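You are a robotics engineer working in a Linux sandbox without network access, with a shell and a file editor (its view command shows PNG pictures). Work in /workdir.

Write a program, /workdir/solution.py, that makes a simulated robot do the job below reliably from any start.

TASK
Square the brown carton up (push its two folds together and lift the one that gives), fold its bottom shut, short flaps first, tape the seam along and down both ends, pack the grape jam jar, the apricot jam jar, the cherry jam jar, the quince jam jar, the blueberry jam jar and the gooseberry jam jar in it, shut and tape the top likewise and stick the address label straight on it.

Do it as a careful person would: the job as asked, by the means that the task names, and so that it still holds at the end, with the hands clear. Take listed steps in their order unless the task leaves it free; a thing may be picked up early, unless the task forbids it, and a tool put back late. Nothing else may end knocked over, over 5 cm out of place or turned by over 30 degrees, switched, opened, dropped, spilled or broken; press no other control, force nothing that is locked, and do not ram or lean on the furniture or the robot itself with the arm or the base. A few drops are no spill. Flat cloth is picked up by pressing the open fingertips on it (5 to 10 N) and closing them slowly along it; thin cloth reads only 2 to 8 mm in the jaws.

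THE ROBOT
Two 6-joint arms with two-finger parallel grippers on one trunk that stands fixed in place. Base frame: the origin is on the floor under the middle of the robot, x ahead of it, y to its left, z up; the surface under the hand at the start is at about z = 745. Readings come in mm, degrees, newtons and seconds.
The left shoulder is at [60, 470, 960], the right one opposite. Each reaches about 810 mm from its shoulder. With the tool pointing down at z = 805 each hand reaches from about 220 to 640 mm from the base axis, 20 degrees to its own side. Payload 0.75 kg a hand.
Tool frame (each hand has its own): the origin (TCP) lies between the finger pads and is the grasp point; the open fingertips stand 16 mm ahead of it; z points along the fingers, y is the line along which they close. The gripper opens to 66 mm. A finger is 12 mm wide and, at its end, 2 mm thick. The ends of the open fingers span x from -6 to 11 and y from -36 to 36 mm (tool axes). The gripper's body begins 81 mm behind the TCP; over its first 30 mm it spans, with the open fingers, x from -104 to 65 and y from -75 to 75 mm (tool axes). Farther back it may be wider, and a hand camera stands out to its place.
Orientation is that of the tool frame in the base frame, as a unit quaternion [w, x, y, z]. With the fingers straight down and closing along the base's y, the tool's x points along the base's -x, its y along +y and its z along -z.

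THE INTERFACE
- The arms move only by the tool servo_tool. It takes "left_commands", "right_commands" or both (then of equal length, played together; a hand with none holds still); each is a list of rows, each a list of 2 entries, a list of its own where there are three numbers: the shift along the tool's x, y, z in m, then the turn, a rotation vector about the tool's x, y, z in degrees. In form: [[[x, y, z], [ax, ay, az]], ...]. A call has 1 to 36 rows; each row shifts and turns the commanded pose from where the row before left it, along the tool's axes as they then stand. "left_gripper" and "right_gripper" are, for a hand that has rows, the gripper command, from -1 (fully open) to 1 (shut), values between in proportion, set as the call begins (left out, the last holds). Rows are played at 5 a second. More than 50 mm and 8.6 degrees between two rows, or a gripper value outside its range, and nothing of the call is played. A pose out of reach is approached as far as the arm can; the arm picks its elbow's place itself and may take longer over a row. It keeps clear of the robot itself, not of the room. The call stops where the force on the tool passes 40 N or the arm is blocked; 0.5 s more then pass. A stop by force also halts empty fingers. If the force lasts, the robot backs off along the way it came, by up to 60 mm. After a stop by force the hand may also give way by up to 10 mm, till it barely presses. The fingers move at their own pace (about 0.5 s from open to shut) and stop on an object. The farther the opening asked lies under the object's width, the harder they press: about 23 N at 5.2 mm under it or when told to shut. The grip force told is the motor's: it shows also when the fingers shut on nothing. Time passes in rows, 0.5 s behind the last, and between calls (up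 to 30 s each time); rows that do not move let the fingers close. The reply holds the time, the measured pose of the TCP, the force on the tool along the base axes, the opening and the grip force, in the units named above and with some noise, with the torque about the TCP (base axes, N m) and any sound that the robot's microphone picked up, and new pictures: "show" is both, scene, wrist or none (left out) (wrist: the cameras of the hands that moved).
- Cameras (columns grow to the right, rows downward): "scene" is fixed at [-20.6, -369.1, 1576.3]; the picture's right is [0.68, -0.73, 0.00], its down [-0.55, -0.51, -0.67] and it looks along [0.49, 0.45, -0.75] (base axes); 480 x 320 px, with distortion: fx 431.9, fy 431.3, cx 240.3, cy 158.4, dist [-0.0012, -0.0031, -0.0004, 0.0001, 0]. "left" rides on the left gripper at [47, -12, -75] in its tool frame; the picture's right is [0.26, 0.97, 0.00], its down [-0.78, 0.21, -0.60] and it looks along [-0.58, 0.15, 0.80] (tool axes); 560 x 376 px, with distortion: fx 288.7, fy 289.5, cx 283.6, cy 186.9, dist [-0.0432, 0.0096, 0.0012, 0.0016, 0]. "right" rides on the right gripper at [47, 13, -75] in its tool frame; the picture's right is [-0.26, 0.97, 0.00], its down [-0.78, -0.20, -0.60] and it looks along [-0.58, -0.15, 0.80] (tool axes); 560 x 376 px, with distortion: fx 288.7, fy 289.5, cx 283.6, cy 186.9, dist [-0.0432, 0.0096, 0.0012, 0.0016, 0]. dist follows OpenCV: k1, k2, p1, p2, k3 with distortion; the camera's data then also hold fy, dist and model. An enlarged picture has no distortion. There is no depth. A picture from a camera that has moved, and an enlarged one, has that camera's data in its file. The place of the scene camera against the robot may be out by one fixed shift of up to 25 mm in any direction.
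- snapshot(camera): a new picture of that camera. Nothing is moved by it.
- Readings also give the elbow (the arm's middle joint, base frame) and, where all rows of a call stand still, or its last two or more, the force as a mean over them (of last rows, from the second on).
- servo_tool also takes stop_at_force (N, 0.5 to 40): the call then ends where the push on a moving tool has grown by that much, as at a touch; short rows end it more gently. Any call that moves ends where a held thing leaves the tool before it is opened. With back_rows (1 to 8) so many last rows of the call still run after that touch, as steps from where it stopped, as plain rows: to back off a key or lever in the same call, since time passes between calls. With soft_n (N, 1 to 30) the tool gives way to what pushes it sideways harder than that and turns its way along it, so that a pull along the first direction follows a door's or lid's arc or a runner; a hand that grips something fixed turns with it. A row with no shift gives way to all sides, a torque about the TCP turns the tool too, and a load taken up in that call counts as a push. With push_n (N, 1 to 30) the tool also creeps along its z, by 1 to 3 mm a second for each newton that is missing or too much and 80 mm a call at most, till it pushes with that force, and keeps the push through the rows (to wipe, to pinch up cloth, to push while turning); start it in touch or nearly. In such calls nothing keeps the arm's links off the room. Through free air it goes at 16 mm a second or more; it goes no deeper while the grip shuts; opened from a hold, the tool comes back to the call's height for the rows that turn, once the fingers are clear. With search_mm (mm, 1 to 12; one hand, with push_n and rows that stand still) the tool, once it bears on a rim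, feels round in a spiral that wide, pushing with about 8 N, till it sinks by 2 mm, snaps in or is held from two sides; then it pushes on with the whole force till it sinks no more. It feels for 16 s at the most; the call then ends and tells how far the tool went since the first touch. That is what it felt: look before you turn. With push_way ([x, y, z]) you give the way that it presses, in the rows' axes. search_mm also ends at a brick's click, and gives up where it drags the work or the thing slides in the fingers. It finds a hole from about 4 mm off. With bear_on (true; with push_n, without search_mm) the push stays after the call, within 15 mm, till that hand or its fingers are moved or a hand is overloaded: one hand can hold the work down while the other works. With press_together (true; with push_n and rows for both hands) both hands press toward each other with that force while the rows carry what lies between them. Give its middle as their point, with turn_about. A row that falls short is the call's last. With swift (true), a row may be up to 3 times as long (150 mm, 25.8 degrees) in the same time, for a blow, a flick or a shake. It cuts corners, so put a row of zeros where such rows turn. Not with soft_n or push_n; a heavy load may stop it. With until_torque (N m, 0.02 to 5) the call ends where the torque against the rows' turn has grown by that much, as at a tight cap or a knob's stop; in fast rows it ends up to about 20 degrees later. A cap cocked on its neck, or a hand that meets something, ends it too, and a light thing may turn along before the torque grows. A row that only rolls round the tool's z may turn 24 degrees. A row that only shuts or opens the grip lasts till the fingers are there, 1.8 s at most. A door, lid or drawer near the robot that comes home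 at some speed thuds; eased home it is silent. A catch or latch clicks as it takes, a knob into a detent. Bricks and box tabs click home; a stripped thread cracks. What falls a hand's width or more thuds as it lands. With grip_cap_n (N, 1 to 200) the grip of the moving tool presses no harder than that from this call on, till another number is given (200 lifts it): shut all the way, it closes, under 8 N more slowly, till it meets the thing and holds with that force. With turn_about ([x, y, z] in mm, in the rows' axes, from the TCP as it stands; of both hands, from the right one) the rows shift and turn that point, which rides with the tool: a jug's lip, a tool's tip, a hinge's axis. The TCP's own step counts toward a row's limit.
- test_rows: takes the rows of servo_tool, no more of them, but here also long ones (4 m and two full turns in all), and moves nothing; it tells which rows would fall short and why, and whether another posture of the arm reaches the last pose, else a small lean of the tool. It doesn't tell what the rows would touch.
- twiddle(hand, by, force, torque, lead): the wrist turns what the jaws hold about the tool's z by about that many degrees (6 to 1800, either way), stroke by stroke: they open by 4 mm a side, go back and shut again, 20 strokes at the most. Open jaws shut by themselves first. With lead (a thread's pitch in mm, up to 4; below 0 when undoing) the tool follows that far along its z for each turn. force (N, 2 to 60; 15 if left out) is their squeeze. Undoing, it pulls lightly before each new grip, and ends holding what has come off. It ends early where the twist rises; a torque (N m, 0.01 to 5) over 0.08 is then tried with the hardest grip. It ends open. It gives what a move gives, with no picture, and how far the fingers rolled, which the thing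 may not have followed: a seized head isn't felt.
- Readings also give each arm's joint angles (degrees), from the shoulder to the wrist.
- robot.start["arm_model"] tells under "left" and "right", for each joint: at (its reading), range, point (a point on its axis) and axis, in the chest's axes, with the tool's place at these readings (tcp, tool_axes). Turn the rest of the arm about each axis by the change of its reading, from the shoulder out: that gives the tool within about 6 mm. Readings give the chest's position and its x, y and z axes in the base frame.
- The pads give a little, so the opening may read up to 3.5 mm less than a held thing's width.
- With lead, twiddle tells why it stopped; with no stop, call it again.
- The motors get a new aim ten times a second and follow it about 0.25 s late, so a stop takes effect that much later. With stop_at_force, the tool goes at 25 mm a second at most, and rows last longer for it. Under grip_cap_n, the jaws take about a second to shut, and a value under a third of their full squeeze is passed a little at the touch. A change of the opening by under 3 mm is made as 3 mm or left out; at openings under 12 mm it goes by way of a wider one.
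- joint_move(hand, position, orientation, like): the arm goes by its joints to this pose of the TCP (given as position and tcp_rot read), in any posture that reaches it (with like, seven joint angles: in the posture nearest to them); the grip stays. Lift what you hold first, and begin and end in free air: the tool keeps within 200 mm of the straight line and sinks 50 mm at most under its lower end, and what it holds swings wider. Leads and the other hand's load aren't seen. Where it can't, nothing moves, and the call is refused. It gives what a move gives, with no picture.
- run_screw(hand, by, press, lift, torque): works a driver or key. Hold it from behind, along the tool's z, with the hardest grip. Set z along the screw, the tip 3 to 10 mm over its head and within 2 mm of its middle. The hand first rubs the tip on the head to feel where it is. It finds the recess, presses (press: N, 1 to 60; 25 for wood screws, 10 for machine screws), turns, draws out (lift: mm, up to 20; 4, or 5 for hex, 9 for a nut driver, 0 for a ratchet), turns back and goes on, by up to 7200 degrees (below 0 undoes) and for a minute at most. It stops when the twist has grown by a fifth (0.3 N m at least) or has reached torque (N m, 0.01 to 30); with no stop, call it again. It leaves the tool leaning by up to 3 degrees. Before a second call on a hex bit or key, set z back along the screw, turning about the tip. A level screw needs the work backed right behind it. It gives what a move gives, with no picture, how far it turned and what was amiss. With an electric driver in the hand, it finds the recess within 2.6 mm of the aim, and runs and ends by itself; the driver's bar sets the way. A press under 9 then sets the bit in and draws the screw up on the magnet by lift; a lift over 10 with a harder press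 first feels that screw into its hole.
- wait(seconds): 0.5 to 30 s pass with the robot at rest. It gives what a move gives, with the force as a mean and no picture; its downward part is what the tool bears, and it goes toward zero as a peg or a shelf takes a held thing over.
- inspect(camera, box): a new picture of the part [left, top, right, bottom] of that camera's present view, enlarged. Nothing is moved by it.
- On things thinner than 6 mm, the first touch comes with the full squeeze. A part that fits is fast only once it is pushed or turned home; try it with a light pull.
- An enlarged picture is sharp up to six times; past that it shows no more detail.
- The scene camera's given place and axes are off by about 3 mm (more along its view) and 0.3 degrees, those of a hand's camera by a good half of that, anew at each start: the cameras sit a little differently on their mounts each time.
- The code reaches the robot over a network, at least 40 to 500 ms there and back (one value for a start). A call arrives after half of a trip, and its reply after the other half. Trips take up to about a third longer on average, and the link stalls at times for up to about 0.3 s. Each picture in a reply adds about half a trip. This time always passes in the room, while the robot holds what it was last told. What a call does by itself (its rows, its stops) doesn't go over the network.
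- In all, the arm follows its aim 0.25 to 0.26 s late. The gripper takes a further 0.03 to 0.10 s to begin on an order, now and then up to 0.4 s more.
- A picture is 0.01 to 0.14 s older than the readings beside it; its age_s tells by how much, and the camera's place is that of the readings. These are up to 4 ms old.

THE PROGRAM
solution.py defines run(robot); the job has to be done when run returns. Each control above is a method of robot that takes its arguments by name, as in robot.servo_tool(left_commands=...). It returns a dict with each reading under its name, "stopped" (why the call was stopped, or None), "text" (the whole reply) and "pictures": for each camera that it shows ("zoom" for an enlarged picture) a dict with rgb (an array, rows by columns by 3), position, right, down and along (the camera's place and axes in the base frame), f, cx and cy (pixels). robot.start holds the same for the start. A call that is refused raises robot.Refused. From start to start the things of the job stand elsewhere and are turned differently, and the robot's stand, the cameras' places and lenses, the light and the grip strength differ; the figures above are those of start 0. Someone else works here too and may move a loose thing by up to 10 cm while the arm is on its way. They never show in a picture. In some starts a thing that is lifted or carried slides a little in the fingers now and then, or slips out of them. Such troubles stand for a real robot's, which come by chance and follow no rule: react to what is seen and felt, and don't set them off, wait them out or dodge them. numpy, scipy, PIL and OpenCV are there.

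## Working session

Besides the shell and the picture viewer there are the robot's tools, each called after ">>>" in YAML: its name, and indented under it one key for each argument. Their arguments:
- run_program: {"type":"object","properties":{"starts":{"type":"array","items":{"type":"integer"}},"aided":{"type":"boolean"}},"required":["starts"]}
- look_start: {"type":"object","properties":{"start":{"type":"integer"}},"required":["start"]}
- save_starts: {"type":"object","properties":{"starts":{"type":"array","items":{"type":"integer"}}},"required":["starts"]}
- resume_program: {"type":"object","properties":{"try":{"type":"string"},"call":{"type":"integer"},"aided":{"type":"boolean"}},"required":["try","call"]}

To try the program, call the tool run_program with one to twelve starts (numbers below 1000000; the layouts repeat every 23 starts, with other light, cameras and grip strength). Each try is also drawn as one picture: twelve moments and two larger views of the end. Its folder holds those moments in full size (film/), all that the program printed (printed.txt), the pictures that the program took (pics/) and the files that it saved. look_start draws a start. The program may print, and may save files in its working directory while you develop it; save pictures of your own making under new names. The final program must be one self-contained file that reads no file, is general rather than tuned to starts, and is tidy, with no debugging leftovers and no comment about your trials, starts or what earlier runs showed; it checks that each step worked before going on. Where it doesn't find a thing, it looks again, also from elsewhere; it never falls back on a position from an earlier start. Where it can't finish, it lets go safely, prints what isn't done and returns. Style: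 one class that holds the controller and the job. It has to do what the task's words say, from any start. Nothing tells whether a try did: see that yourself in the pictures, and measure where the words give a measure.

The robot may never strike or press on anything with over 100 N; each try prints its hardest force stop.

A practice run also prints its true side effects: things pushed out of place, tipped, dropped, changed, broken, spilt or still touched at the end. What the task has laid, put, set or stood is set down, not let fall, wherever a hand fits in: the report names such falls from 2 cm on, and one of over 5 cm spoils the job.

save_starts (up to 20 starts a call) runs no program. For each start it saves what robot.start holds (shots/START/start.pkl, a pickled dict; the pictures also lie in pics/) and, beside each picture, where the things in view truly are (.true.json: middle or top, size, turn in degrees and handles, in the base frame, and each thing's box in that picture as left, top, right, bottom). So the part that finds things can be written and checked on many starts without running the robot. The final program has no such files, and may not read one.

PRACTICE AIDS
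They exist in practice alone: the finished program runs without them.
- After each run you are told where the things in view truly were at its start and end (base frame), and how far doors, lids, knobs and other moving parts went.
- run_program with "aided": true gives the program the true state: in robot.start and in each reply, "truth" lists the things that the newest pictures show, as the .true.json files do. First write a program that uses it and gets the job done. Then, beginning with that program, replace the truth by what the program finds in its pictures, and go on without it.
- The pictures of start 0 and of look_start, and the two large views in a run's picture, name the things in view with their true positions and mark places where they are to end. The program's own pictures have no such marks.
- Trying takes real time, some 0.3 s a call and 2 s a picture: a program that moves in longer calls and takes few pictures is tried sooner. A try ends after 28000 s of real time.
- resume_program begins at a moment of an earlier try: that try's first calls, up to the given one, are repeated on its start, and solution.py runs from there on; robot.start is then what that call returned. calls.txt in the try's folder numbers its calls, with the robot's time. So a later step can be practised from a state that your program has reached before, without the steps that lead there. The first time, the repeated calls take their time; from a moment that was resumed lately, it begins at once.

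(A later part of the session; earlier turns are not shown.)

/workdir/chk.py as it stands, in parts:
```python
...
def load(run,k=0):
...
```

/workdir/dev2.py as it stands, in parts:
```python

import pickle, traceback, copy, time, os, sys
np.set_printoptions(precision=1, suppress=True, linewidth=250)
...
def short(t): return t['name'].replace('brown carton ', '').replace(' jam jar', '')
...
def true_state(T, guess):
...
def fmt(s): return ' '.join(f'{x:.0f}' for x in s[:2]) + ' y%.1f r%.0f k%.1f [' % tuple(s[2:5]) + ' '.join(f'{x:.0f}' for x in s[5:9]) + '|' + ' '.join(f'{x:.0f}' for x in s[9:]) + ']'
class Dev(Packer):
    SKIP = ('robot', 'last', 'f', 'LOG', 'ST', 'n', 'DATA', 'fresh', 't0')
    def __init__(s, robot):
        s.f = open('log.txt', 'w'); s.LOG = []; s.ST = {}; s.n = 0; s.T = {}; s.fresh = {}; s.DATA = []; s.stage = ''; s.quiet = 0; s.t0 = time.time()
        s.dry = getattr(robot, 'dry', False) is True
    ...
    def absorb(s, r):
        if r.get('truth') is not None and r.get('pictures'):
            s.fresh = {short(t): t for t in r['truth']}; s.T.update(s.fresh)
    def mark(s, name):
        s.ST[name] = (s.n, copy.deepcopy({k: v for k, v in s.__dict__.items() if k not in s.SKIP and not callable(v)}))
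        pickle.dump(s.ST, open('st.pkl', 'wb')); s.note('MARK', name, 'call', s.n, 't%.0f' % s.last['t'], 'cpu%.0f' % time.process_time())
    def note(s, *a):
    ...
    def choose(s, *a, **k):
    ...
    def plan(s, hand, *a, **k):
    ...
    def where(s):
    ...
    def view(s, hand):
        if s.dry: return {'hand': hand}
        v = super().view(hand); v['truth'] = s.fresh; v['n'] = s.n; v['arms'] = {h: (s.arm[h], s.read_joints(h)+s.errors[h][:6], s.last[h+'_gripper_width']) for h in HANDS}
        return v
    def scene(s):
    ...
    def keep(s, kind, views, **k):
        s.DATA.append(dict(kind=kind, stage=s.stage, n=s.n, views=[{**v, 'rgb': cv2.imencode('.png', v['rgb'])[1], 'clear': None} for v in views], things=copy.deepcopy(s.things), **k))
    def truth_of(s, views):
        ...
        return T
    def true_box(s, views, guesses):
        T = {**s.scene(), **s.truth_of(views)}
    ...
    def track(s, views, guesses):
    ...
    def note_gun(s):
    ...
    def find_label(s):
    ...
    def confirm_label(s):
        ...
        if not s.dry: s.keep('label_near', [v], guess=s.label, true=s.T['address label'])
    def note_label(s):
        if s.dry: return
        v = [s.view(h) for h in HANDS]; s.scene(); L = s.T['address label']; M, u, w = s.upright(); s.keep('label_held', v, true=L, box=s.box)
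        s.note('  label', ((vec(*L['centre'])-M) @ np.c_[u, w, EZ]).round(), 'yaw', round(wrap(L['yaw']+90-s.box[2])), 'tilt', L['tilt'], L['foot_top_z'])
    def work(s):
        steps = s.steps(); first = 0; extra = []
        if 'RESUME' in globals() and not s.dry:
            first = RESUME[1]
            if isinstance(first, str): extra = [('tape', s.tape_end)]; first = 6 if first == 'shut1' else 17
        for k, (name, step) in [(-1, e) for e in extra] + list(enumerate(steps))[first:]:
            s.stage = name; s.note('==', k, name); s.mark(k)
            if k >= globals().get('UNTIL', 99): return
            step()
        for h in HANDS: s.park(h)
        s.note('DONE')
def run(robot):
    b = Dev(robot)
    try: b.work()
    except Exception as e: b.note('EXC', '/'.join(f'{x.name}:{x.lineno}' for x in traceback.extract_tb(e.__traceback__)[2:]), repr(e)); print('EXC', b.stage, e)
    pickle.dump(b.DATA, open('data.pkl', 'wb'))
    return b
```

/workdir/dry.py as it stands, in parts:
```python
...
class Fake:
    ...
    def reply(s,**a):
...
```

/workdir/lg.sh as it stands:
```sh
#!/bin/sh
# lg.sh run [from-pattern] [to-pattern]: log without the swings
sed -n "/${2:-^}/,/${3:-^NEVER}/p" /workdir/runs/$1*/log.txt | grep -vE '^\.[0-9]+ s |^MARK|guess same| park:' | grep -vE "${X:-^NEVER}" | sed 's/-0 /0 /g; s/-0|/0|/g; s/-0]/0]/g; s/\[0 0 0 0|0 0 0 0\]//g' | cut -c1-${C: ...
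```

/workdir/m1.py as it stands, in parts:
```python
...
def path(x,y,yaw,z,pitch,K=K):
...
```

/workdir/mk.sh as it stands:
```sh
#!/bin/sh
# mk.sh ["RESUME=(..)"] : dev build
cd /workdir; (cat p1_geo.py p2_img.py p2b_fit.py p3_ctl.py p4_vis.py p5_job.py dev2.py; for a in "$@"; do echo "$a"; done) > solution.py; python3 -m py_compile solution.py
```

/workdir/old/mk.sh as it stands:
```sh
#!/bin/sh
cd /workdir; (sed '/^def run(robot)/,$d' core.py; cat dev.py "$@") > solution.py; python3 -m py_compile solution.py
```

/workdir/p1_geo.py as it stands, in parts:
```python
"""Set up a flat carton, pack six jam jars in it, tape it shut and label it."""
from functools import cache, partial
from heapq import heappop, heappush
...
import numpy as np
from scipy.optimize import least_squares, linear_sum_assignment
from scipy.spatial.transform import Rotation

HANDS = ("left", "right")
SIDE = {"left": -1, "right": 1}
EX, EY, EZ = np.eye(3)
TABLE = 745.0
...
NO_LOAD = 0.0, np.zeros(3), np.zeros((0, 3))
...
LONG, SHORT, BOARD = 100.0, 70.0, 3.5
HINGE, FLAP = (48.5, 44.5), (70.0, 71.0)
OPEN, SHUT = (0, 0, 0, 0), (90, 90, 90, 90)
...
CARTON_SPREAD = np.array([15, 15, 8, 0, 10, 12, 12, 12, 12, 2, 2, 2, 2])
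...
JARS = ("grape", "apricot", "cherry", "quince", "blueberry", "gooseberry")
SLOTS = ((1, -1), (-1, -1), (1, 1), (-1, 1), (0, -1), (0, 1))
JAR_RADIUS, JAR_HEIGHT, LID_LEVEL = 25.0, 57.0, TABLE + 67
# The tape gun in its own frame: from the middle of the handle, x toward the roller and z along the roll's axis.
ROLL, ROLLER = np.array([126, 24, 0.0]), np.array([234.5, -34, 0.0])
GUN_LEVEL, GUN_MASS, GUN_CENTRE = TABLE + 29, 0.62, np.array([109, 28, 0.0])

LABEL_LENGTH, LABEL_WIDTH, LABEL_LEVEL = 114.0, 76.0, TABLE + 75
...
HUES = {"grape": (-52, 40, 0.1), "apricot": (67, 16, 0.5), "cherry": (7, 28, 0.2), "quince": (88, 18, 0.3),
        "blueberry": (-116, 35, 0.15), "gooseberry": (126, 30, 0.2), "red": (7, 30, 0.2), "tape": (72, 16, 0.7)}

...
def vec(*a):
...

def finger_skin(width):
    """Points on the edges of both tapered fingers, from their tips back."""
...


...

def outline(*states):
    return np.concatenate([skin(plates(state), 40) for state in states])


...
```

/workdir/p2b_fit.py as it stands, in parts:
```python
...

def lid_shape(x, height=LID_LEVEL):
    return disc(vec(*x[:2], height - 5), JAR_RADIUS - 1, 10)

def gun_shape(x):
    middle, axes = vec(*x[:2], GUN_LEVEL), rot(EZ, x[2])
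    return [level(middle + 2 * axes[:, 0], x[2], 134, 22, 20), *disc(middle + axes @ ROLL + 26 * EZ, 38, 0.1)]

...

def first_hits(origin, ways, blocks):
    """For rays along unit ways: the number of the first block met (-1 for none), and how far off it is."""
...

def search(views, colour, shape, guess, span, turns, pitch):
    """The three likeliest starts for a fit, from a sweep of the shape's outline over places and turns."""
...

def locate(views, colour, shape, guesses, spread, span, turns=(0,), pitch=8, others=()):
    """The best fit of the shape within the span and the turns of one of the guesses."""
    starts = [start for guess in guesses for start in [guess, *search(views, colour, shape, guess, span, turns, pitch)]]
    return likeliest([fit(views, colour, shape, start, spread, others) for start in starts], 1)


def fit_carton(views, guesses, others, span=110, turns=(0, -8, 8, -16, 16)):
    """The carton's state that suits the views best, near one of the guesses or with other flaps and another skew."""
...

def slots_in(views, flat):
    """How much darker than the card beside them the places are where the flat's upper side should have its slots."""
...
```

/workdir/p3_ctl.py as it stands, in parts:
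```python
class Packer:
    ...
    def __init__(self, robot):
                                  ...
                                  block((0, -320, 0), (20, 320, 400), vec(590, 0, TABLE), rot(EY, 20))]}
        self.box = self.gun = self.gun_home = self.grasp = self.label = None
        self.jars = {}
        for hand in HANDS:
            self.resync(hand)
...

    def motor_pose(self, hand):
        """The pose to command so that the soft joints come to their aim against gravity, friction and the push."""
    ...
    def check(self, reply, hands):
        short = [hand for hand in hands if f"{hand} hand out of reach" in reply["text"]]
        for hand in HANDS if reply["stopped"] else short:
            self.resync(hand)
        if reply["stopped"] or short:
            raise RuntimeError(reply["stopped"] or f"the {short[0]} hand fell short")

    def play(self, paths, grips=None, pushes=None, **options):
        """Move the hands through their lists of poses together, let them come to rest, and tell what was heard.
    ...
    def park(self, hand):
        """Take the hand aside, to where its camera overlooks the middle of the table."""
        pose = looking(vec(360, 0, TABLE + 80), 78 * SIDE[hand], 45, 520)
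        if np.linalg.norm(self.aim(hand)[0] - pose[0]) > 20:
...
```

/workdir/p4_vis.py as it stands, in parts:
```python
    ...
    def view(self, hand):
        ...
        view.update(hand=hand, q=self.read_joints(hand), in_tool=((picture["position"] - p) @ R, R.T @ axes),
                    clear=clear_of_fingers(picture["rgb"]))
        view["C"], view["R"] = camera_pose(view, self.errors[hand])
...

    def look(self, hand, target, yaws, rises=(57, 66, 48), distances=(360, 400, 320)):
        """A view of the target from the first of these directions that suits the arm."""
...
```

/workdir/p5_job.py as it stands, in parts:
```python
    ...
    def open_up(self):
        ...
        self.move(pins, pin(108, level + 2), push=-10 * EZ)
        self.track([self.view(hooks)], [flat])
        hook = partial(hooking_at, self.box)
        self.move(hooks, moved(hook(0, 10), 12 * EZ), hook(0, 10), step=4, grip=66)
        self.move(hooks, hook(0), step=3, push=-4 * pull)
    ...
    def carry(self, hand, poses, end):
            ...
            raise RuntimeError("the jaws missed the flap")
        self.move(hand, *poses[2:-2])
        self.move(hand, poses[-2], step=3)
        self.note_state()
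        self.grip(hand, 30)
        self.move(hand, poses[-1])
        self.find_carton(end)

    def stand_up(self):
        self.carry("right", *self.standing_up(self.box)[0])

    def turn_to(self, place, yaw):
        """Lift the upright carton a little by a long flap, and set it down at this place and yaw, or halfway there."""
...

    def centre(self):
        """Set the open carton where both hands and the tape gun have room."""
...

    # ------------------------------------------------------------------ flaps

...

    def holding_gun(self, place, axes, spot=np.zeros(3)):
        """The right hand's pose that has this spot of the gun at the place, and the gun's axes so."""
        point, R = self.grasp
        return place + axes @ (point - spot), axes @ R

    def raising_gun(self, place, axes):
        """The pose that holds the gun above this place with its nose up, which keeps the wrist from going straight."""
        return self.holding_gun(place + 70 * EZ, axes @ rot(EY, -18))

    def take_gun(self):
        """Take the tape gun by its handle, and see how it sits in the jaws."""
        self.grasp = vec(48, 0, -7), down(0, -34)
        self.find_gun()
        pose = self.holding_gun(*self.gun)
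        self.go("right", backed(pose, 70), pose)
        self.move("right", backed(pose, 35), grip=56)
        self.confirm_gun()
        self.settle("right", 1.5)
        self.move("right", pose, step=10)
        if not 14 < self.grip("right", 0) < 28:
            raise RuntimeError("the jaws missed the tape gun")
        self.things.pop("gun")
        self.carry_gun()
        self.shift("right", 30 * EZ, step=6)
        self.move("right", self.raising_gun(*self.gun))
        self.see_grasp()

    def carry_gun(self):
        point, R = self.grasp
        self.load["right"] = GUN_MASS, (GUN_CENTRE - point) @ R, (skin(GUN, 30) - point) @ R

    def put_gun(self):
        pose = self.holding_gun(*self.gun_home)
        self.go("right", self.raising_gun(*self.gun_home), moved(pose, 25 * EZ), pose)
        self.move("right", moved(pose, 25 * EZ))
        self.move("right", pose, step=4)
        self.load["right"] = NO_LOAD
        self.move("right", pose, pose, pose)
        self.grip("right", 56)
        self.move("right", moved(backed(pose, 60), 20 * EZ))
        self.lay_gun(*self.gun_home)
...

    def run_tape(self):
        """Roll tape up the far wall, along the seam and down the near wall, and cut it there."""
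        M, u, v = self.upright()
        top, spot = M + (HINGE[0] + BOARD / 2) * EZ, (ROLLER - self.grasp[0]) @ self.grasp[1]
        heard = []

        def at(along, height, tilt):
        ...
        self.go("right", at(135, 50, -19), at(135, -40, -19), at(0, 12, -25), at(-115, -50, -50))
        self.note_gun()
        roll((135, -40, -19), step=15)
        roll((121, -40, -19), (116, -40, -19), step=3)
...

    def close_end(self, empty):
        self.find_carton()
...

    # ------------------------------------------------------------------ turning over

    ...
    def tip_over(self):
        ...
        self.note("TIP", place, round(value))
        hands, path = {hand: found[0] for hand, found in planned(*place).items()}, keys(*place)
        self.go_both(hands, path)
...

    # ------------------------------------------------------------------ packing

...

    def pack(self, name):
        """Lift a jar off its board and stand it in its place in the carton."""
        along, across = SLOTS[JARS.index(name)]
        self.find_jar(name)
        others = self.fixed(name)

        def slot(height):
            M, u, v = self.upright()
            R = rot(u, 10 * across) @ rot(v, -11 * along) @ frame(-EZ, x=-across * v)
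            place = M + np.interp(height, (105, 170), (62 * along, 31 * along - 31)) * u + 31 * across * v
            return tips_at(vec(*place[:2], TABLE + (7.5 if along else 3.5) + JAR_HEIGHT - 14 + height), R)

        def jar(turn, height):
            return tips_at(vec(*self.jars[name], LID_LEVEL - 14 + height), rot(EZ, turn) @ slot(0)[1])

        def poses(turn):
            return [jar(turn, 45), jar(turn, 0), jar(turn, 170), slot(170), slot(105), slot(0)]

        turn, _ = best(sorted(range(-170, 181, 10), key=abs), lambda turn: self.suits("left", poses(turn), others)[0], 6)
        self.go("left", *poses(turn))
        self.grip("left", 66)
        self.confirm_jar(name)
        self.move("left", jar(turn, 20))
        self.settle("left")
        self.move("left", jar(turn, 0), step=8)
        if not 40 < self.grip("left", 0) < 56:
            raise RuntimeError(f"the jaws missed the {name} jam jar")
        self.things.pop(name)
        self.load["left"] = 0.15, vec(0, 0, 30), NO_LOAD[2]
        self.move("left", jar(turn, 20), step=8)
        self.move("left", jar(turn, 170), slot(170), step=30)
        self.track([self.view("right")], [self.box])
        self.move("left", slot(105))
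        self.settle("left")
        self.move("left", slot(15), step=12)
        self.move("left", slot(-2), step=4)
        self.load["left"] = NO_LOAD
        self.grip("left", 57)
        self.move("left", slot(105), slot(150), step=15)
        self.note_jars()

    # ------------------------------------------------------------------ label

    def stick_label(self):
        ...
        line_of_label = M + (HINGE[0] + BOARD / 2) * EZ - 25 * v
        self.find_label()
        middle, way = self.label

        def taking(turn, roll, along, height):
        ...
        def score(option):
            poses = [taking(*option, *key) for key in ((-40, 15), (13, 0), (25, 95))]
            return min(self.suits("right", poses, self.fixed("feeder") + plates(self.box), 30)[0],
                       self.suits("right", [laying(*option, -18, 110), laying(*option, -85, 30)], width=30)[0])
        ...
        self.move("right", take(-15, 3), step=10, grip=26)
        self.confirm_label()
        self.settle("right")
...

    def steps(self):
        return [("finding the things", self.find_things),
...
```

```bash
cd /workdir && mkdir -p bak && cp p*.py dev2.py bak/ && grep -h -m1 -o 'STOP.*' runs/115_start9/log.txt runs/115_start21/log.txt; python3 - <<'E'
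def sub(path, *pairs):
    s=open(path).read()
    for a,b in pairs:
        assert s.count(a)==1,(path,a,s.count(a))
        s=s.replace(a,b)
    open(path,'w').write(s)
def cut(path,a,b,new):
    s=open(path).read(); i=s.index(a); j=s.index(b,i) if b else len(s)
    open(path,'w').write(s[:i]+new+s[j:])

sub('p1_geo.py',
 ('ROLL, ROLLER = np.array([126, 24, 0.0])','ROLL, ROLLER = np.array([129, 25.5, 0.0])'),
 ('GUN_LEVEL, GUN_MASS','GRASP = np.array([48, -7, 34.0])\nGUN_LEVEL, GUN_MASS'),
 ('from functools import','from contextlib import suppress\nfrom functools import'),
 ('from scipy.optimize import least_squares, linear_sum_assignment\n',''),
 ('''def finger_skin(width):''','''def bulk(name, x):
    """Blocks round the named thing, given its place and its yaw (of a jar: the height of its lid)."""
    place, axes = vec(*x[:2], TABLE), rot(EZ, x[2])
    if name in JARS:
        return [block((-23, -23, 0), (23, 23, x[2] - TABLE), place)]
    return {"tape gun": [(place + axes @ middle + (GUN_LEVEL - TABLE) * EZ, axes, half) for middle, _, half in GUN],
            "label": [block((-33, -60, 0), (85, 60, 75), place, axes), block((-57, -38, 71), (57, 38, 75), place, axes)],
            "board": [block((-135, -90, 0), (135, 90, 10), place, axes)],
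            "leaflet": [block((0, -210, 0), (20, 210, 282), place, axes @ rot(EY, 20))]}[name]


def finger_skin(width):'''),
 ('''def outline(*states):''','''def postures(state):
    """The ways in which the carton may have come to rest, were it let fall or knocked over."""
    x, y, yaw, _, skew = state[:5]
    if max(state[5:9].min(), state[9:].min()) < 75:
        return [carton(x, y, yaw, roll, angle) for roll in (0, 90) for angle in (skew, 180 - skew)]
    return [carton(x, y, yaw, upper=upper, lower=lower) for upper, lower in ((SHUT, OPEN), (OPEN, SHUT), (SHUT, SHUT))] + [
        carton(x, y, yaw, 90, lower=SHUT)]


def outline(*states):'''))
sub('p2b_fit.py',
 ('''def lid_shape(x, height=LID_LEVEL):
    return disc(vec(*x[:2], height - 5), JAR_RADIUS - 1, 10)''','''def lid_shape(x):
    return disc(x - 5 * EZ, JAR_RADIUS - 1, 10)'''),
 ('middle + 2 * axes[:, 0]','middle + 5 * axes[:, 0]'),
 ('''def first_hits(''','''LOOKS = {"tape gun": ("red", gun_shape), "label": ("white", label_shape), "board": ("card", board_shape),
         "leaflet": ("white", leaflet_shape), **{name: (name, lid_shape) for name in JARS}}


def first_hits('''),
 ('''def locate(views, colour, shape, guesses, spread, span, turns=(0,), pitch=8, others=()):''','''def locate(views, colour, shape, guesses, spread, span, turns=(0,), others=(), lead=1):'''),
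 ('''    starts = [start for guess in guesses for start in [guess, *search(views, colour, shape, guess, span, turns, pitch)]]
    return likeliest([fit(views, colour, shape, start, spread, others) for start in starts], 1)''','''    starts = [start for guess in guesses for start in [guess, *search(views, colour, shape, guess, span, turns)]]
    return likeliest([fit(views, colour, shape, start, spread, others) for start in starts], lead)'''),
 ('def search(views, colour, shape, guess, span, turns, pitch):','def search(views, colour, shape, guess, span, turns, pitch=8):'))
cut('p2b_fit.py','def fit_carton','def slots_in','''def carton_spread(state):
    """How far each of the carton's numbers may be off; a flat one's flaps lie flat."""
    return CARTON_SPREAD * ((np.arange(13) < 5) | (state[4] > 15))


def fit_carton(views, guesses, others, span=110, turns=(0, -8, 8, -16, 16)):
    """The carton's state that suits the views best, near one of the guesses or with another skew and other flaps."""
    def from_(start):
        return fit(views, "card", plates, start, carton_spread(start), others)

    def scan(k, values):
        one = np.arange(13) == k
        trials = [fit(views, "card", plates, np.where(one, value, found[0]), one * 12, others, (7, 4, 2)) for value in values]
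        return likeliest([found, from_(likeliest(trials)[0])], 5)

    found = locate(views, "card", plates, guesses, carton_spread(guesses[0]), span, turns, others, 3)
    found = scan(4, range(5, 140, 15))
    if found[0][4] > 15 and found[0][5:9].min() < 75:
        for k in range(5, 9):
            found = scan(k, range(-30, 106, 15))
    for jolt in np.random.default_rng(0).normal(0, 0.35, (8, 13)) * CARTON_SPREAD * (np.arange(13) < 5):
        found = likeliest([found, from_(found[0] + jolt)], 2)
    return found


''')
sub('p3_ctl.py',
 ('''        self.box = self.gun = self.gun_home = self.grasp = self.label = None
        self.jars = {}
''','''        self.tint = {hand: np.zeros(2) for hand in HANDS}
        self.places, self.doubts, self.way_back = {}, {}, {}
        self.box, self.seat = None, GRASP
'''),
 ('''        for hand in HANDS if reply["stopped"] else short:
            self.resync(hand)
''','''        for hand in HANDS if reply["stopped"] else short:
            self.resync(hand)
        if "left the tool" in (reply["stopped"] or ""):
            for hand in hands:
                self.release(hand)
'''),
 ('''    def motor_pose(self, hand):''','''    def release(self, hand):
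        """Note that the hand holds nothing any more."""
        self.load[hand] = NO_LOAD
        self.way_back.pop(hand, None)

    def motor_pose(self, hand):'''),
 ('looking(vec(360, 0, TABLE + 80), 78 * SIDE[hand], 45, 520)','looking(hand, vec(350, 0, TABLE + 80), 78 * SIDE[hand], 45, 520)'))
sub('p4_vis.py',
 ('''                    clear=clear_of_fingers(picture["rgb"]))''','''                    tool=self.measured(hand), arm=self.other_arm(hand), tint=self.tint[hand],
                    clear=clear_of_fingers(picture["rgb"]))'''))
cut('p4_vis.py','    def look(self',None,'''    def look(self, hand, target, yaw, rises=(60, 70, 50), distances=(340, 300, 400)):
        """A view of the target from about this direction, as near to it as suits the arm."""
        options = [(target, yaw + turn, rise, distance) for turn in (0, 20, -20, 40, -40, 70, -70)
                   for distance in distances for rise in rises]
        self.go(hand, self.plan(hand, partial(looking, hand), options, [()], self.around(hand))())
        if self.last[hand + "_gripper_width"] < 60:
            self.grip(hand, 66)
        return self.view(hand)

    def put(self, name, place):
        self.places[name], self.things[name] = place, bulk(name, place)

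    def sight(self, name, views, guess, span, turns=(0,), spread=(10, 10, 6)):
        """Search the views for a thing round the guess, and tell whether it was found."""
        place, support = locate(views, *LOOKS[name], [guess], spread, span, turns)
        self.note_sight(name, place, support)
        if borne_out(support) > 0.33:
            self.put(name, place)
        return borne_out(support) > 0.33

    def sight_all(self, views):
        """Search the survey for all things, each in its part of the table."""
        missing = [name for name in JARS if not self.sight(name, views, vec(440, 330, LID_LEVEL), 290, spread=(10, 10, 0))]
        missing += [name for name, x, y, span, turns in (("tape gun", 330, -450, 200, range(-40, 41, 8)),
                                                         ("label", 480, -260, 200, range(-60, 61, 10)))
                    if not self.sight(name, [view for view in views if view["hand"] == "right"], vec(x, y, 0), span, turns)]
        if missing:
            raise RuntimeError("not to be seen: " + ", ".join(missing))
        jars = np.array([self.places[name][:2] for name in JARS])
        guess = vec(*np.median(jars, 0), yaw_of(np.linalg.svd(jars - jars.mean(0))[2][0]))
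        if not self.sight("board", views, guess, 40, range(-30, 31, 10)):
            self.put("board", guess)
        if not self.sight("leaflet", views[::2], vec(630, 0, 0), 120, range(-24, 25, 6), (20, 20, 8)):
            self.put("leaflet", vec(590, 0, 0))
        flat, _ = locate(views[2::3] + views[6::9], "card", plates, [carton(400, 0, 0, 90, 2)],
                         CARTON_SPREAD * (np.arange(13) < 3), 170, range(-90, 90, 8))
        self.box = max((flat, changed(flat, yaw=wrap(flat[2] + 180))), key=partial(slots_in, views))

    def find_things(self):
        """Survey the table, calibrate the arms on its grain, and find everything on it."""
        views = self.survey()
        marks = common_marks(views)
        self.calibrate(views, *marks)
        for hand in HANDS:
            self.tint[hand][:] = table_tint([view for view in views if view["hand"] == hand])
        self.sight_all(views)
        self.calibrate(views, *marks, self.fixed("tape gun", "leaflet", "unseen")[1:] + plates(self.box))
        self.sight_all(views)
        self.things.pop("unseen", None)
        self.find_carton()

    def find(self, hand, name, yaw, aside=(0, 0, 0), **options):
        """Look at a thing, and from elsewhere too, until it is seen twice at one place."""
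        views, turns = [], (0,) if name in JARS else (0, -8, 8, -16, 16, -24, 24, -32, 32)
        for turn, span in ((0, 110), (50, 110), (-50, 160), (0, 220), (50, 220)):
            before = self.places[name]
            views.append(self.look(hand, vec(*before[:2], TABLE + 60) + aside, yaw + turn, **options))
            if self.sight(name, views[-2:], before, span, turns) and abs(self.places[name] - before).max() < 7:
                return
        raise RuntimeError(f"the {name} isn't to be seen")

    def find_carton(self, *guesses, hands=HANDS):
        """Look at the carton, which should be near one of these states; if it isn't, search for it."""
        guesses = guesses or [self.box]
        self.box = guesses[0]
        for hand in hands:
            self.park(hand)
        views, others = [self.view(hand) for hand in hands], self.fixed("leaflet")[1:]
        found = fit_carton(views, guesses, others)
        if borne_out(found[1]) < 0.55 or abs(found[0] - self.box)[:2].max() > 45:
            self.box = found[0]
            for hand in hands:
                views.append(self.look(hand, carton_pose(self.box)[0], 45 * SIDE[hand], (55, 45), (450, 400)))
                self.park(hand)
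            found = fit_carton(views, [found[0], *guesses], others)
        if borne_out(found[1]) < 0.5:
            found = likeliest([found, fit_carton(views, postures(found[0]), others, 170, range(-180, 180, 10))], 15)
        self.note_box(views, guesses, *found)
        if borne_out(found[1]) < 0.3:
            self.box = guesses[0]
            raise RuntimeError("the carton isn't to be seen")
        self.box = found[0]
        turned = changed(self.box, yaw=wrap(self.box[2] + 180))
        if self.box[4] < 15 and slots_in(views, turned) > slots_in(views, self.box) + 0.15:
            self.box = turned

    def check_place(self, name, before, place, support):
        """Have a thing looked for that doesn't seem to be at its place, unless it has just been found there again."""
        doubted = self.doubts.pop(name, before + 99)
        if abs(place - before)[:3].max() < 7 and (support - 0.3).sum() > -0.5:
            return place
        if abs(doubted - before)[:3].max() < 5:
            return before
        self.doubts[name] = before
        raise RuntimeError(f"the {name} isn't where it was")

    def confirm(self, *hands):
        """Just before a touch: the carton's state, if it is still where it was seen."""
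        views = [self.view(hand) for hand in hands or HANDS]
        found = locate(views, "card", plates, [self.box], carton_spread(self.box), 110, (0, -12, 12),
                       self.fixed("leaflet")[1:], 8)
        self.note_box(views, [self.box], *found)
        return self.check_place("carton", self.box, *found)

    def confirm_thing(self, hand, name):
        """Likewise for another thing."""
        found = fit([self.view(hand)], *LOOKS[name], self.places[name], (5, 5, 0.5) if name in JARS else (2, 2, 2))
        self.note_sight(name, *found)
        return self.check_place(name, self.places[name], *found)
''')

sub('p5_job.py',
 ('''        self.track([self.view(hooks)], [flat])
        hook = partial(hooking_at, self.box)
''','''        hook = partial(hooking_at, self.confirm(hooks))
'''),
 ('''        self.move(hand, *poses[2:-2])
        self.move(hand, poses[-2], step=3)
        self.note_state()
        self.grip(hand, 30)
        self.move(hand, poses[-1])
        self.find_carton(end)
''','''        self.way_back[hand] = partial(self.retrace, hand, poses[1:-1])
        self.move(hand, *poses[2:-2])
        self.move(hand, poses[-2], step=3)
        self.release(hand)
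        self.note_state()
        self.grip(hand, 30)
        self.move(hand, poses[-1])
        self.find_carton(end, self.box)
'''),
 ('''    def stand_up(self):
        self.carry("right", *self.standing_up(self.box)[0])

''',''))
cut('p5_job.py','    def centre(self)','    # ------------------------------------------------------------------ flaps','''    def clasp(self, hands, path, steps):
        """Take the carton between both hands by its end walls, and let it go again; the path's keys are for `tipping`."""
        self.go_both(hands, path)
        self.confirm()
        legs = [(path[1:2], 12, 0), (path[2:3], 2, 7), *[(path[a:b], step, 7) for a, b, step in steps],
                (path[-2:-1], 1, 0), (path[-1:], 12, 0)]
        for keys, step, force in legs:
            self.move_both(hands, *keys, step=step, grip=66,
                           pushes={hand: -SIDE[hand] * force * heading(keys[0][1]) for hand in HANDS})
            self.note_state()

    def shove(self, place, yaw):
        """Slide the upright carton between both hands to this place and yaw, or part of the way."""
        M = self.upright()[0] + 10 * EZ
        way = np.r_[place - M[:2], 0, wrap(yaw - self.box[2])]

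        def keys(share, swing):
            points = [(M + t * way[:3], self.box[2] + t * way[3], swing) for t in np.linspace(0, share, 5)]
            (start, *first), (end, *last) = points[0], points[-1]
            return [(start + 40 * EZ, *first, 35), (start, *first, 8), *[(*point, 0) for point in points],
                    (end, *last, 5), (end + 40 * EZ, *last, 35)]

        def planned(*option):
            return {hand: self.choose(hand, partial(tipping, hand), [(1,), (-1,)], keys(*option)) for hand in HANDS}

        option, value = best(product((1, 0.5), (0, -20, 20, -40, 40)),
                             lambda option: min(found[1] for found in planned(*option).values()), 3)
        self.note("SHOVE", way, option, round(value))
        if value < -8:
            raise RuntimeError("the hands have no room round the carton")
        self.clasp({hand: found[0] for hand, found in planned(*option).items()}, keys(*option), [(3, 7, 5)])
        self.find_carton(changed(self.box, M[:2] + option[0] * way[:2], self.box[2] + option[0] * way[3]), self.box)

    def centre(self, loaded=False):
        """Bring the upright carton to where both hands and the tape gun have room."""
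        for attempt in range(3):
            goal, light = self.at_work(self.box), not loaded and max(self.box[5], self.box[7]) < 15
            off = max(np.linalg.norm(self.box[:2] - goal[:2]) / 11, abs(wrap(2 * (self.box[2] - goal[2]))) / 4)
            if off < (1 if light else 1.7):
                return
            (self.turn_to if light else self.shove)(goal[:2], goal[2])

    def set_up(self):
        """From whatever state the flat carton has got to, make it a square tube that stands on its flaps."""
        if self.box[4] < 20:
            self.open_up()
        if self.box[3] > 45:
            self.carry("right", *self.standing_up(self.box)[0])
        if self.box[3] > 45:
            raise RuntimeError("the carton doesn't stand")
        self.square_up()
        self.centre()

''')
cut('p5_job.py','    def holding_gun(','    def run_tape(','''    def holding_gun(self, place, axes, spot=np.zeros(3)):
        """The right hand's pose that has this spot of the gun at the place, and the gun's axes so."""
        point, R = seat_of(self.seat)
        return place + axes @ (point - spot), axes @ R

    def resting_gun(self, height=0, nose=0):
        """The pose that holds the gun at or above its place; with its nose up, the wrist keeps from going straight."""
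        x, y, yaw = self.places["tape gun"]
        return self.holding_gun(vec(x, y, GUN_LEVEL + height), rot(EZ, yaw) @ rot(EY, -nose))

    def take_gun(self):
        """Take the tape gun by its handle."""
        yaw = self.places["tape gun"][2]
        self.find("right", "tape gun", yaw, 80 * heading(yaw) - 30 * EZ, rises=(75, 66), distances=(320, 350))
        self.seat = GRASP
        pose = self.resting_gun()
        self.go("right", backed(pose, 70), pose)
        self.move("right", backed(pose, 35), grip=56)
        self.confirm_thing("right", "tape gun")
        self.settle("right", 1.5)
        self.move("right", pose, step=10)
        if not 14 < self.grip("right", 0) < 28:
            raise RuntimeError("the jaws missed the tape gun")
        self.things.pop("tape gun")
        self.way_back["right"] = self.put_gun
        self.bear_gun(GRASP + vec(-1, 0, 1.5))
        self.shift("right", 30 * EZ, step=6)
        self.move("right", self.resting_gun(70, 18))

    def bear_gun(self, seat):
        point, R = seat_of(seat)
        self.seat, self.load["right"] = seat, (GUN_MASS, (GUN_CENTRE - point) @ R, (skin(GUN, 30) - point) @ R)

    def see_gun(self):
        """See how the gun sits in the jaws now."""
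        seat, support = fit_seat(self.view("right"), self.seat)
        self.note_seat(seat, support)
        if borne_out(support) > 0.2:
            self.bear_gun(seat)

    def put_gun(self):
        self.go("right", self.resting_gun(70, 18), self.resting_gun(25), self.resting_gun())
        self.see_gun()
        pose = self.resting_gun()
        self.move("right", self.resting_gun(25))
        self.move("right", pose, step=4)
        self.release("right")
        self.move("right", pose, pose, pose)
        self.grip("right", 56)
        self.move("right", moved(backed(pose, 60), 20 * EZ))
        self.put("tape gun", self.places["tape gun"])

''')
sub('p5_job.py',
 ('''        top, spot = M + (HINGE[0] + BOARD / 2) * EZ, (ROLLER - self.grasp[0]) @ self.grasp[1]
        heard = []
''','''        top, heard = M + (HINGE[0] + BOARD / 2) * EZ, []
'''),
 ('''        self.note_gun()
''','''        self.see_gun()
        point, R = seat_of(self.seat)
        spot = (ROLLER - point) @ R
        self.move("right", at(135, 50, -19), about=spot)
'''))
cut('p5_job.py','    def close_end(','    # ------------------------------------------------------------------ turning over','''    def taped(self):
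        """Look at both ends of the shut carton: does tape run along the seam and down them?"""
        M, u, v = self.upright()
        top, shares = M + (HINGE[0] + BOARD / 2) * EZ, []
        for hand in HANDS:
            end = SIDE[hand] * u
            view = self.look(hand, top + 80 * end, yaw_of(-end) - 30 * SIDE[hand], (45, 55), (280, 240))
            self.park(hand)
            for points in (top + np.arange(0, 96, 8)[:, None] * end,
                           top + (LONG + BOARD) * end - np.arange(10, 31, 5)[:, None] * EZ):
                pixels = project(view, points[:, None] + vec(-50, -42, 42, 50, -10, 0, 10)[:, None] * v)
                yellow = sample(likeness(view, "card"), pixels)[..., 3]
                shares.append(np.mean(np.median(yellow[:, 4:], 1) - np.median(yellow[:, :4], 1) > 0.15))
                self.note("  tape", hand, (100 * (np.median(yellow[:, 4:], 1) - np.median(yellow[:, :4], 1))).round())
            self.note_views("taped", [view])
        return min(shares) > 0.75

    def close_end(self, empty):
        """Shut the upper flaps and tape them."""
        self.find_carton()
        self.centre(not empty)
        self.shut_flaps(empty)
        self.mark("shut%d" % empty)
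        self.tape_end()

    def tape_end(self):
        self.persist(self.take_gun, partial(self.let_go, "right"))
        self.run_tape()
        self.put_gun()
        self.find_carton(self.box, changed(self.box, upper=(45, 65, 45, 65)))
        if self.box[5:9].min() < 75 or not self.taped():
            self.note("NOT TAPED")

''')
cut('p5_job.py','''        hands, path = {hand: found[0] for hand, found in planned(*place).items()}, keys(*place)''','    # ------------------------------------------------------------------ packing','''        self.clasp({hand: found[0] for hand, found in planned(*place).items()}, keys(*place),
                   [(3, 4, 6), (4, 5, 10), (5, 12, 10)])
        self.find_carton(lying(*place), self.box)

    def turn_over(self):
        """From whatever state the carton has got to, stand it on its taped end."""
        if self.box[3] < 45 and self.box[9:].min() < 75:
            self.centre()
            self.tip_over()
        if self.box[3] > 45:
            found, value = self.righting(self.box)
            if value < -8:
                raise RuntimeError("no hand reaches the lying carton's flap")
            self.carry(*found)
        if self.box[3] > 45 or self.box[9:].min() < 75:
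            raise RuntimeError("the carton hasn't turned over")

''')
cut('p5_job.py','    def pack(self','    # ------------------------------------------------------------------ label','''    def pack(self, name):
        """Lift a jar from where it stands, and stand it in its place in the carton."""
        along, across = SLOTS[JARS.index(name)]
        self.centre(name != JARS[0])
        if min(self.box[6], self.box[8]) > -15:
            self.spread_flaps()
        self.find("left", name, yaw_of(self.places[name] - self.arm["left"][1]))
        others = self.fixed(name)

        def lid(height=0):
            M, u, v = self.upright()
            place = M + np.interp(height, (105, 170), (62 * along, 31 * along - 31)) * u + 31 * across * v
            return vec(*place[:2], TABLE + (7.5 if along else 3.5) + JAR_HEIGHT + height)

        def slot(height):
            _, u, v = self.upright()
            return tips_at(lid(height) - 14 * EZ, rot(u, 10 * across) @ rot(v, -11 * along) @ frame(-EZ, x=-across * v))

        def jar(turn, height):
            return tips_at(self.places[name] + (height - 14) * EZ, rot(EZ, turn) @ slot(0)[1])

        def poses(turn):
            return [jar(turn, 45), jar(turn, 0), jar(turn, 170), slot(170), slot(105), slot(0)]

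        if np.linalg.norm(self.places[name] - lid()) > 14:
            turn, _ = best(sorted(range(-170, 181, 10), key=abs), lambda turn: self.suits("left", poses(turn), others)[0], 6)
            self.go("left", *poses(turn))
            self.places[name] = self.confirm_thing("left", name)
            self.move("left", jar(turn, 20))
            self.settle("left")
            self.move("left", jar(turn, 0), step=8)
            if not 40 < self.grip("left", 0) < 56:
                raise RuntimeError(f"the jaws missed the {name} jam jar")
            self.load["left"] = 0.15, vec(0, 0, 30), NO_LOAD[2]
            self.way_back["left"] = partial(self.retrace, "left", poses(turn)[1:])
            self.move("left", jar(turn, 20), step=8)
            self.move("left", jar(turn, 170), slot(170), step=30)
            self.box = self.confirm("right")
            self.move("left", slot(105))
            self.settle("left")
            self.move("left", slot(15), step=12)
            self.move("left", slot(-2), step=4)
            self.release("left")
            self.put(name, lid())
            self.grip("left", 57)
            self.move("left", slot(105), step=15)
            self.note_jars()
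            self.confirm_thing("left", name)
            self.move("left", slot(150), step=15)
        self.things.pop(name)

''')
sub('p5_job.py',
 ('''        self.find_label()
        middle, way = self.label
''','''        self.find("right", "label", self.places["label"][2] + 20, rises=(70, 60), distances=(260, 300))
        middle, way = vec(*self.places["label"][:2], LABEL_LEVEL), heading(self.places["label"][2])
'''),
 ('self.fixed("feeder")','self.fixed("label")'),
 ('self.confirm_label()','self.confirm_thing("right", "label")'))
cut('p5_job.py','    def steps(self)',None,'''    def retrace(self, hand, poses):
        """Bring what the hand holds back along the way that it came."""
        poses = line(poses[0], poses, 10)
        here = np.argmin([np.linalg.norm(p - self.aim(hand)[0]) for p, _ in poses])
        self.move(hand, *poses[here::-1], push=0 * EZ)

    def let_go(self, *hands):
        """Put back what the hands hold, open them, and draw them off the work."""
        for hand in hands or HANDS:
            if hand in self.way_back:
                with suppress(RuntimeError):
                    self.shift(hand, 15 * EZ, push=0 * EZ)
                self.way_back[hand]()
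                self.release(hand)
            self.grip(hand, self.last[hand + "_gripper_width"] + 25, push=0 * EZ)
            ways = [moved(backed(self.aim(hand), back), up * EZ) for back, up in ((45, 25), (0, 50), (35, 0))]
            way, value = best(ways, lambda way: self.suits(hand, [self.aim(hand), way], [], q=self.q[hand])[0], 0)
            if value > -10:
                self.move(hand, way, step=12)

    def recover(self):
        self.let_go()
        if "unseen" not in self.things:
            self.find_carton()

    def persist(self, step, recover, tries=5):
        """Do a step; after trouble, recover and try it again."""
        for attempt in range(tries):
            try:
                if attempt:
                    recover()
                return step()
            except (RuntimeError, self.robot.Refused) as trouble:
                print("Trouble:", trouble)
                self.note_trouble(trouble)
        raise RuntimeError("it failed too often")

    def steps(self):
        return [("finding the things", self.find_things),
                ("squaring the carton up", self.set_up),
                ("shutting and taping its bottom", partial(self.close_end, True)),
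                ("turning it over", self.turn_over),
                *[(f"packing the {name} jam jar", partial(self.pack, name)) for name in JARS],
                ("shutting and taping its top", partial(self.close_end, False)),
                ("sticking the label on", self.stick_label)]

    def work(self):
        steps = self.steps()
        with suppress(RuntimeError):
            while steps:
                self.persist(steps[0][1], self.recover)
                steps.pop(0)
        for ending in [self.let_go] * bool(steps) + [partial(self.park, hand) for hand in HANDS]:
            with suppress(RuntimeError, self.robot.Refused):
                ending()
        print("Not done: " + "; ".join(name for name, _ in steps) if steps else "The parcel is done.")


def run(robot):
    Packer(robot).work()
''')

s=open('dev2.py').read()
s=s.replace("import pickle,","from scipy.optimize import least_squares\nimport pickle,")
i=s.index("    def true_box(s"); j=s.index("    def note_label(s)")
s=s[:i]+'''    def aided(s): return s.robot.start.get('truth') is not None or bool(s.T)
    def note_box(s, views, guesses, x, support):
        true = None; by = sys._getframe(1).f_code.co_name
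        if s.aided(): true = true_state({**s.scene(), **s.truth_of(views)}, x); true = true and true[0]
        s.keep('carton', views, guesses=list(guesses), true=true, by=by, found=x)
        e = '' if true is None else ' err ' + ' '.join('%.0f' % v for v in (x-true)[:9])
        bad = true is not None and (abs(x-true)[:5].max() > 6 or abs(x-true)[5:9].max() > 12) or borne_out(support) < 0.55
        s.note('  BOX' if by == 'find_carton' else '  CONF' if bad else '.conf', fmt(x), '%.2f/%d' % (borne_out(support), len(support)) + (e if bad or by == 'find_carton' else ''))
    def note_views(s, kind, views): s.keep(kind, views, box=s.box)
    def note_sight(s, name, x, support):
        t = s.T.get({'tape gun': 'red tape gun', 'label': 'address label'}.get(name, name)); e = ''
        if t and name not in ('board', 'leaflet'):
            true = vec(*t['handles'][0][:2], t['yaw']) if name == 'tape gun' else vec(*t['centre'][:2], t['yaw']+90 if name == 'label' else t['centre'][2]+28.5)
            e = 'err ' + ' '.join('%.0f' % v for v in x-true)
        by = sys._getframe(2).f_code.co_name; quiet = by in ('sight_all', '<listcomp>') or (borne_out(support) > .5 and (not e or abs(x-true).max() < 7))
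        if by not in ('sight_all', '<listcomp>'): s.keep('sight', [s.last_view], name=name, found=x, true=t, by=by)
        s.note('.see' if quiet else '  SEE', by, name, ' '.join('%.0f' % v for v in x), '%.2f/%d' % (borne_out(support), len(support)), e)
    def note_seat(s, seat, support):
        s.keep('seat', [s.last_view], found=seat); g = s.aided() and s.scene().get('red tape gun'); e = ''
        if g:
            p, R = s.measured('right'); H = (vec(*g['handles'][0])-p) @ R; d = down(0, -34) @ ((vec(*g['centre'])-p) @ R - H)
            pitch = 34 + np.degrees(np.arctan2(-d[2], d[0])); e = 'true %s %.1f' % ((-down(0, -pitch) @ H).round(), pitch)
        s.note('  seat', seat, '%.2f' % borne_out(support), e)
    def note_trouble(s, e):
        s.note('TROUBLE', '/'.join(f'{x.name}:{x.lineno}' for x in traceback.extract_tb(e.__traceback__)[1:][-4:]), str(e)[:150], 'call', s.n); s.note_state()
        s.troubles += 1
        if s.troubles >= globals().get('MAXTROUBLE', 8): raise KeyError('enough')
    def note_state(s):
        if not s.aided() or s.box is None: return
        t = true_state(s.scene(), s.box); s.note('.state' if sys._getframe(1).f_code.co_name != 'note_trouble' else '  state', 'none' if t is None else fmt(t[0]) + ' z%.0f p%.0f' % (t[1]-TABLE, t[2]))
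    def survey(s):
        views = super().survey(); s.surveyed = views; return views
    def find_things(s):
        try: super().find_things()
        finally: s.keep('survey', s.__dict__.pop('surveyed', []), errors=copy.deepcopy(s.errors), true=dict(s.T))
    def note_roller(s, top, u):
        g = s.aided() and s.scene().get('red tape gun')
        if not g: return
        grasp = seat_of(s.seat)
        H, C = vec(*g['handles'][0]), vec(*g['centre']); p, R = s.measured('right'); Z = R @ grasp[1].T @ EZ; d = unit(C-H); Z = unit(Z-d*(d@Z))
        X = rot(Z, -10.4) @ d; P = C + 141.5*X - 51*np.cross(Z, X); A = np.c_[u, np.cross(EZ, u), EZ]; P0 = p + R @ grasp[1].T @ (ROLLER - grasp[0])
        t = true_state(s.fresh, s.box); T = top if t is None else vec(*t[0][:2], t[1]+50.25)
        s.note('.   roller', ((P-T) @ A).round(), 'vs model', ((P-P0) @ A).round(), 'box', ((T-top) @ A).round())
    def note_jars(s):
        if not s.aided(): return
        s.view('left'); M, u, w = s.upright()
        s.note('.jars', *[f"{n[:3]}{((vec(*t['centre'])-vec(*M[:2], TABLE)) @ np.c_[u, w, EZ]).round().astype(int).tolist()}t{t['tilt']}" for n, t in s.fresh.items() if n in JARS and np.linalg.norm(t['centre']-M) < 110])
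'''+'''    def note_label(s):
        v = [s.view(h) for h in HANDS]; s.keep('label_held', v, box=s.box)
        if not s.aided(): return
        s.scene(); L = s.T['address label']; M, u, w = s.upright()
        s.note('  label', ((vec(*L['centre'])-M) @ np.c_[u, w, EZ]).round(), 'yaw', round(wrap(L['yaw']+90-s.box[2])), 'tilt', L['tilt'], L['foot_top_z'])
    def steps(s):
        steps = list(enumerate(super().steps()))
        if 'RESUME' in globals():
            first = RESUME[1]
            if isinstance(first, str): first = 2 if first == 'shut1' else 10; steps[first] = (first, ('tape', s.tape_end))
            steps = steps[first:]
        def wrapped(k, name, step):
            if s.stage != name: s.stage = name; s.note('==', k, name); s.mark(k)
            if k >= globals().get('UNTIL', 99): raise KeyError('until')
            step()
        return [(name, partial(wrapped, k, name, step)) for k, (name, step) in steps]
def run(robot):
    b = Dev(robot)
    try: b.work(); b.note('END t%.0f calls %d real %.0f cpu %.0f' % (b.last['t'], b.n, time.time()-b.t0, time.process_time()))
    except Exception as e: b.note('EXC', '/'.join(f'{x.name}:{x.lineno}' for x in traceback.extract_tb(e.__traceback__)[2:]), repr(e)); print('EXC', b.stage, repr(e))
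    pickle.dump(b.DATA, open('data.pkl', 'wb'))
    return b
'''
s=s.replace("s.quiet = 0; s.t0","s.quiet = 0; s.troubles = 0; s.t0").replace("'fresh', 't0')","'fresh', 't0', 'last_view', 'troubles', 'stage', 'surveyed', 'way_back')")
s=s.replace('''            s.fresh = {short(t): t for t in r['truth']}; s.T.update(s.fresh)''','''            s.fresh = {short(t): t for t in r['truth']}
            for n, t in s.fresh.items():
                if n in s.T and (n in JARS or n in ('red tape gun', 'label feeder', 'jam jar board', 'jam parcel leaflet')) and not s.way_back and t['centre'][2] < 790 and s.T[n]['centre'][2] < 790 and np.linalg.norm(vec(*t['centre'])-s.T[n]['centre']) > 8: s.note('MOVED', n, s.T[n]['centre'], t['centre'], s.T[n].get('yaw'), t.get('yaw'), 'call', s.n)
            s.T.update(s.fresh)''')
s=s.replace('''for h in HANDS}
        return v''','''for h in HANDS}
        s.last_view = v; return v''')
s=s.replace("views=[{**v, 'rgb'","views=[{**{k: x for k, x in v.items() if k not in (*HUES, 'card', 'white')}, 'rgb'")
open('dev2.py','w').write(s)
E
sed -i 's/, "tape": (72, 16, 0.7)}/}/' p1_geo.py; ./mk.sh && python3 -m pyflakes solution.py 2>&1 | head
```

```text
STOP stopped in row 5 (left hand): the held thing left the tool; the commanded pose is now the measured one
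python3.13: No module named pyflakes
```

```bash
cd /workdir && python3 - <<'E'
s=open('p3_ctl.py').read()
s=s.replace('''        if "left the tool" in (reply["stopped"] or ""):
            for hand in hands:
                self.release(hand)
''','''        for hand in hands:
            if f"({hand} hand): the held thing left" in (reply["stopped"] or ""):
                self.release(hand)
''')
open('p3_ctl.py','w').write(s)
E
sed -i "s/grep -vE '^\\\\.\[0-9\]+ s |^MARK|guess same| park:'/grep -vE '^\\\\.[0-9]+ s |^MARK| park:'/" lg.sh; ./mk.sh "MAXTROUBLE=5"; cat lg.sh | tail -1
```

```text
sed -n "/${2:-^}/,/${3:-^NEVER}/p" /workdir/runs/$1*/log.txt | grep -vE '^\.[0-9]+ s |^MARK| park:' | grep -vE "${X:-^NEVER}" | sed 's/-0 /0 /g; s/-0|/0|/g; s/-0]/0]/g; s/\[0 0 0 0|0 0 0 0\]//g' | cut -c1-${C:-170}
```

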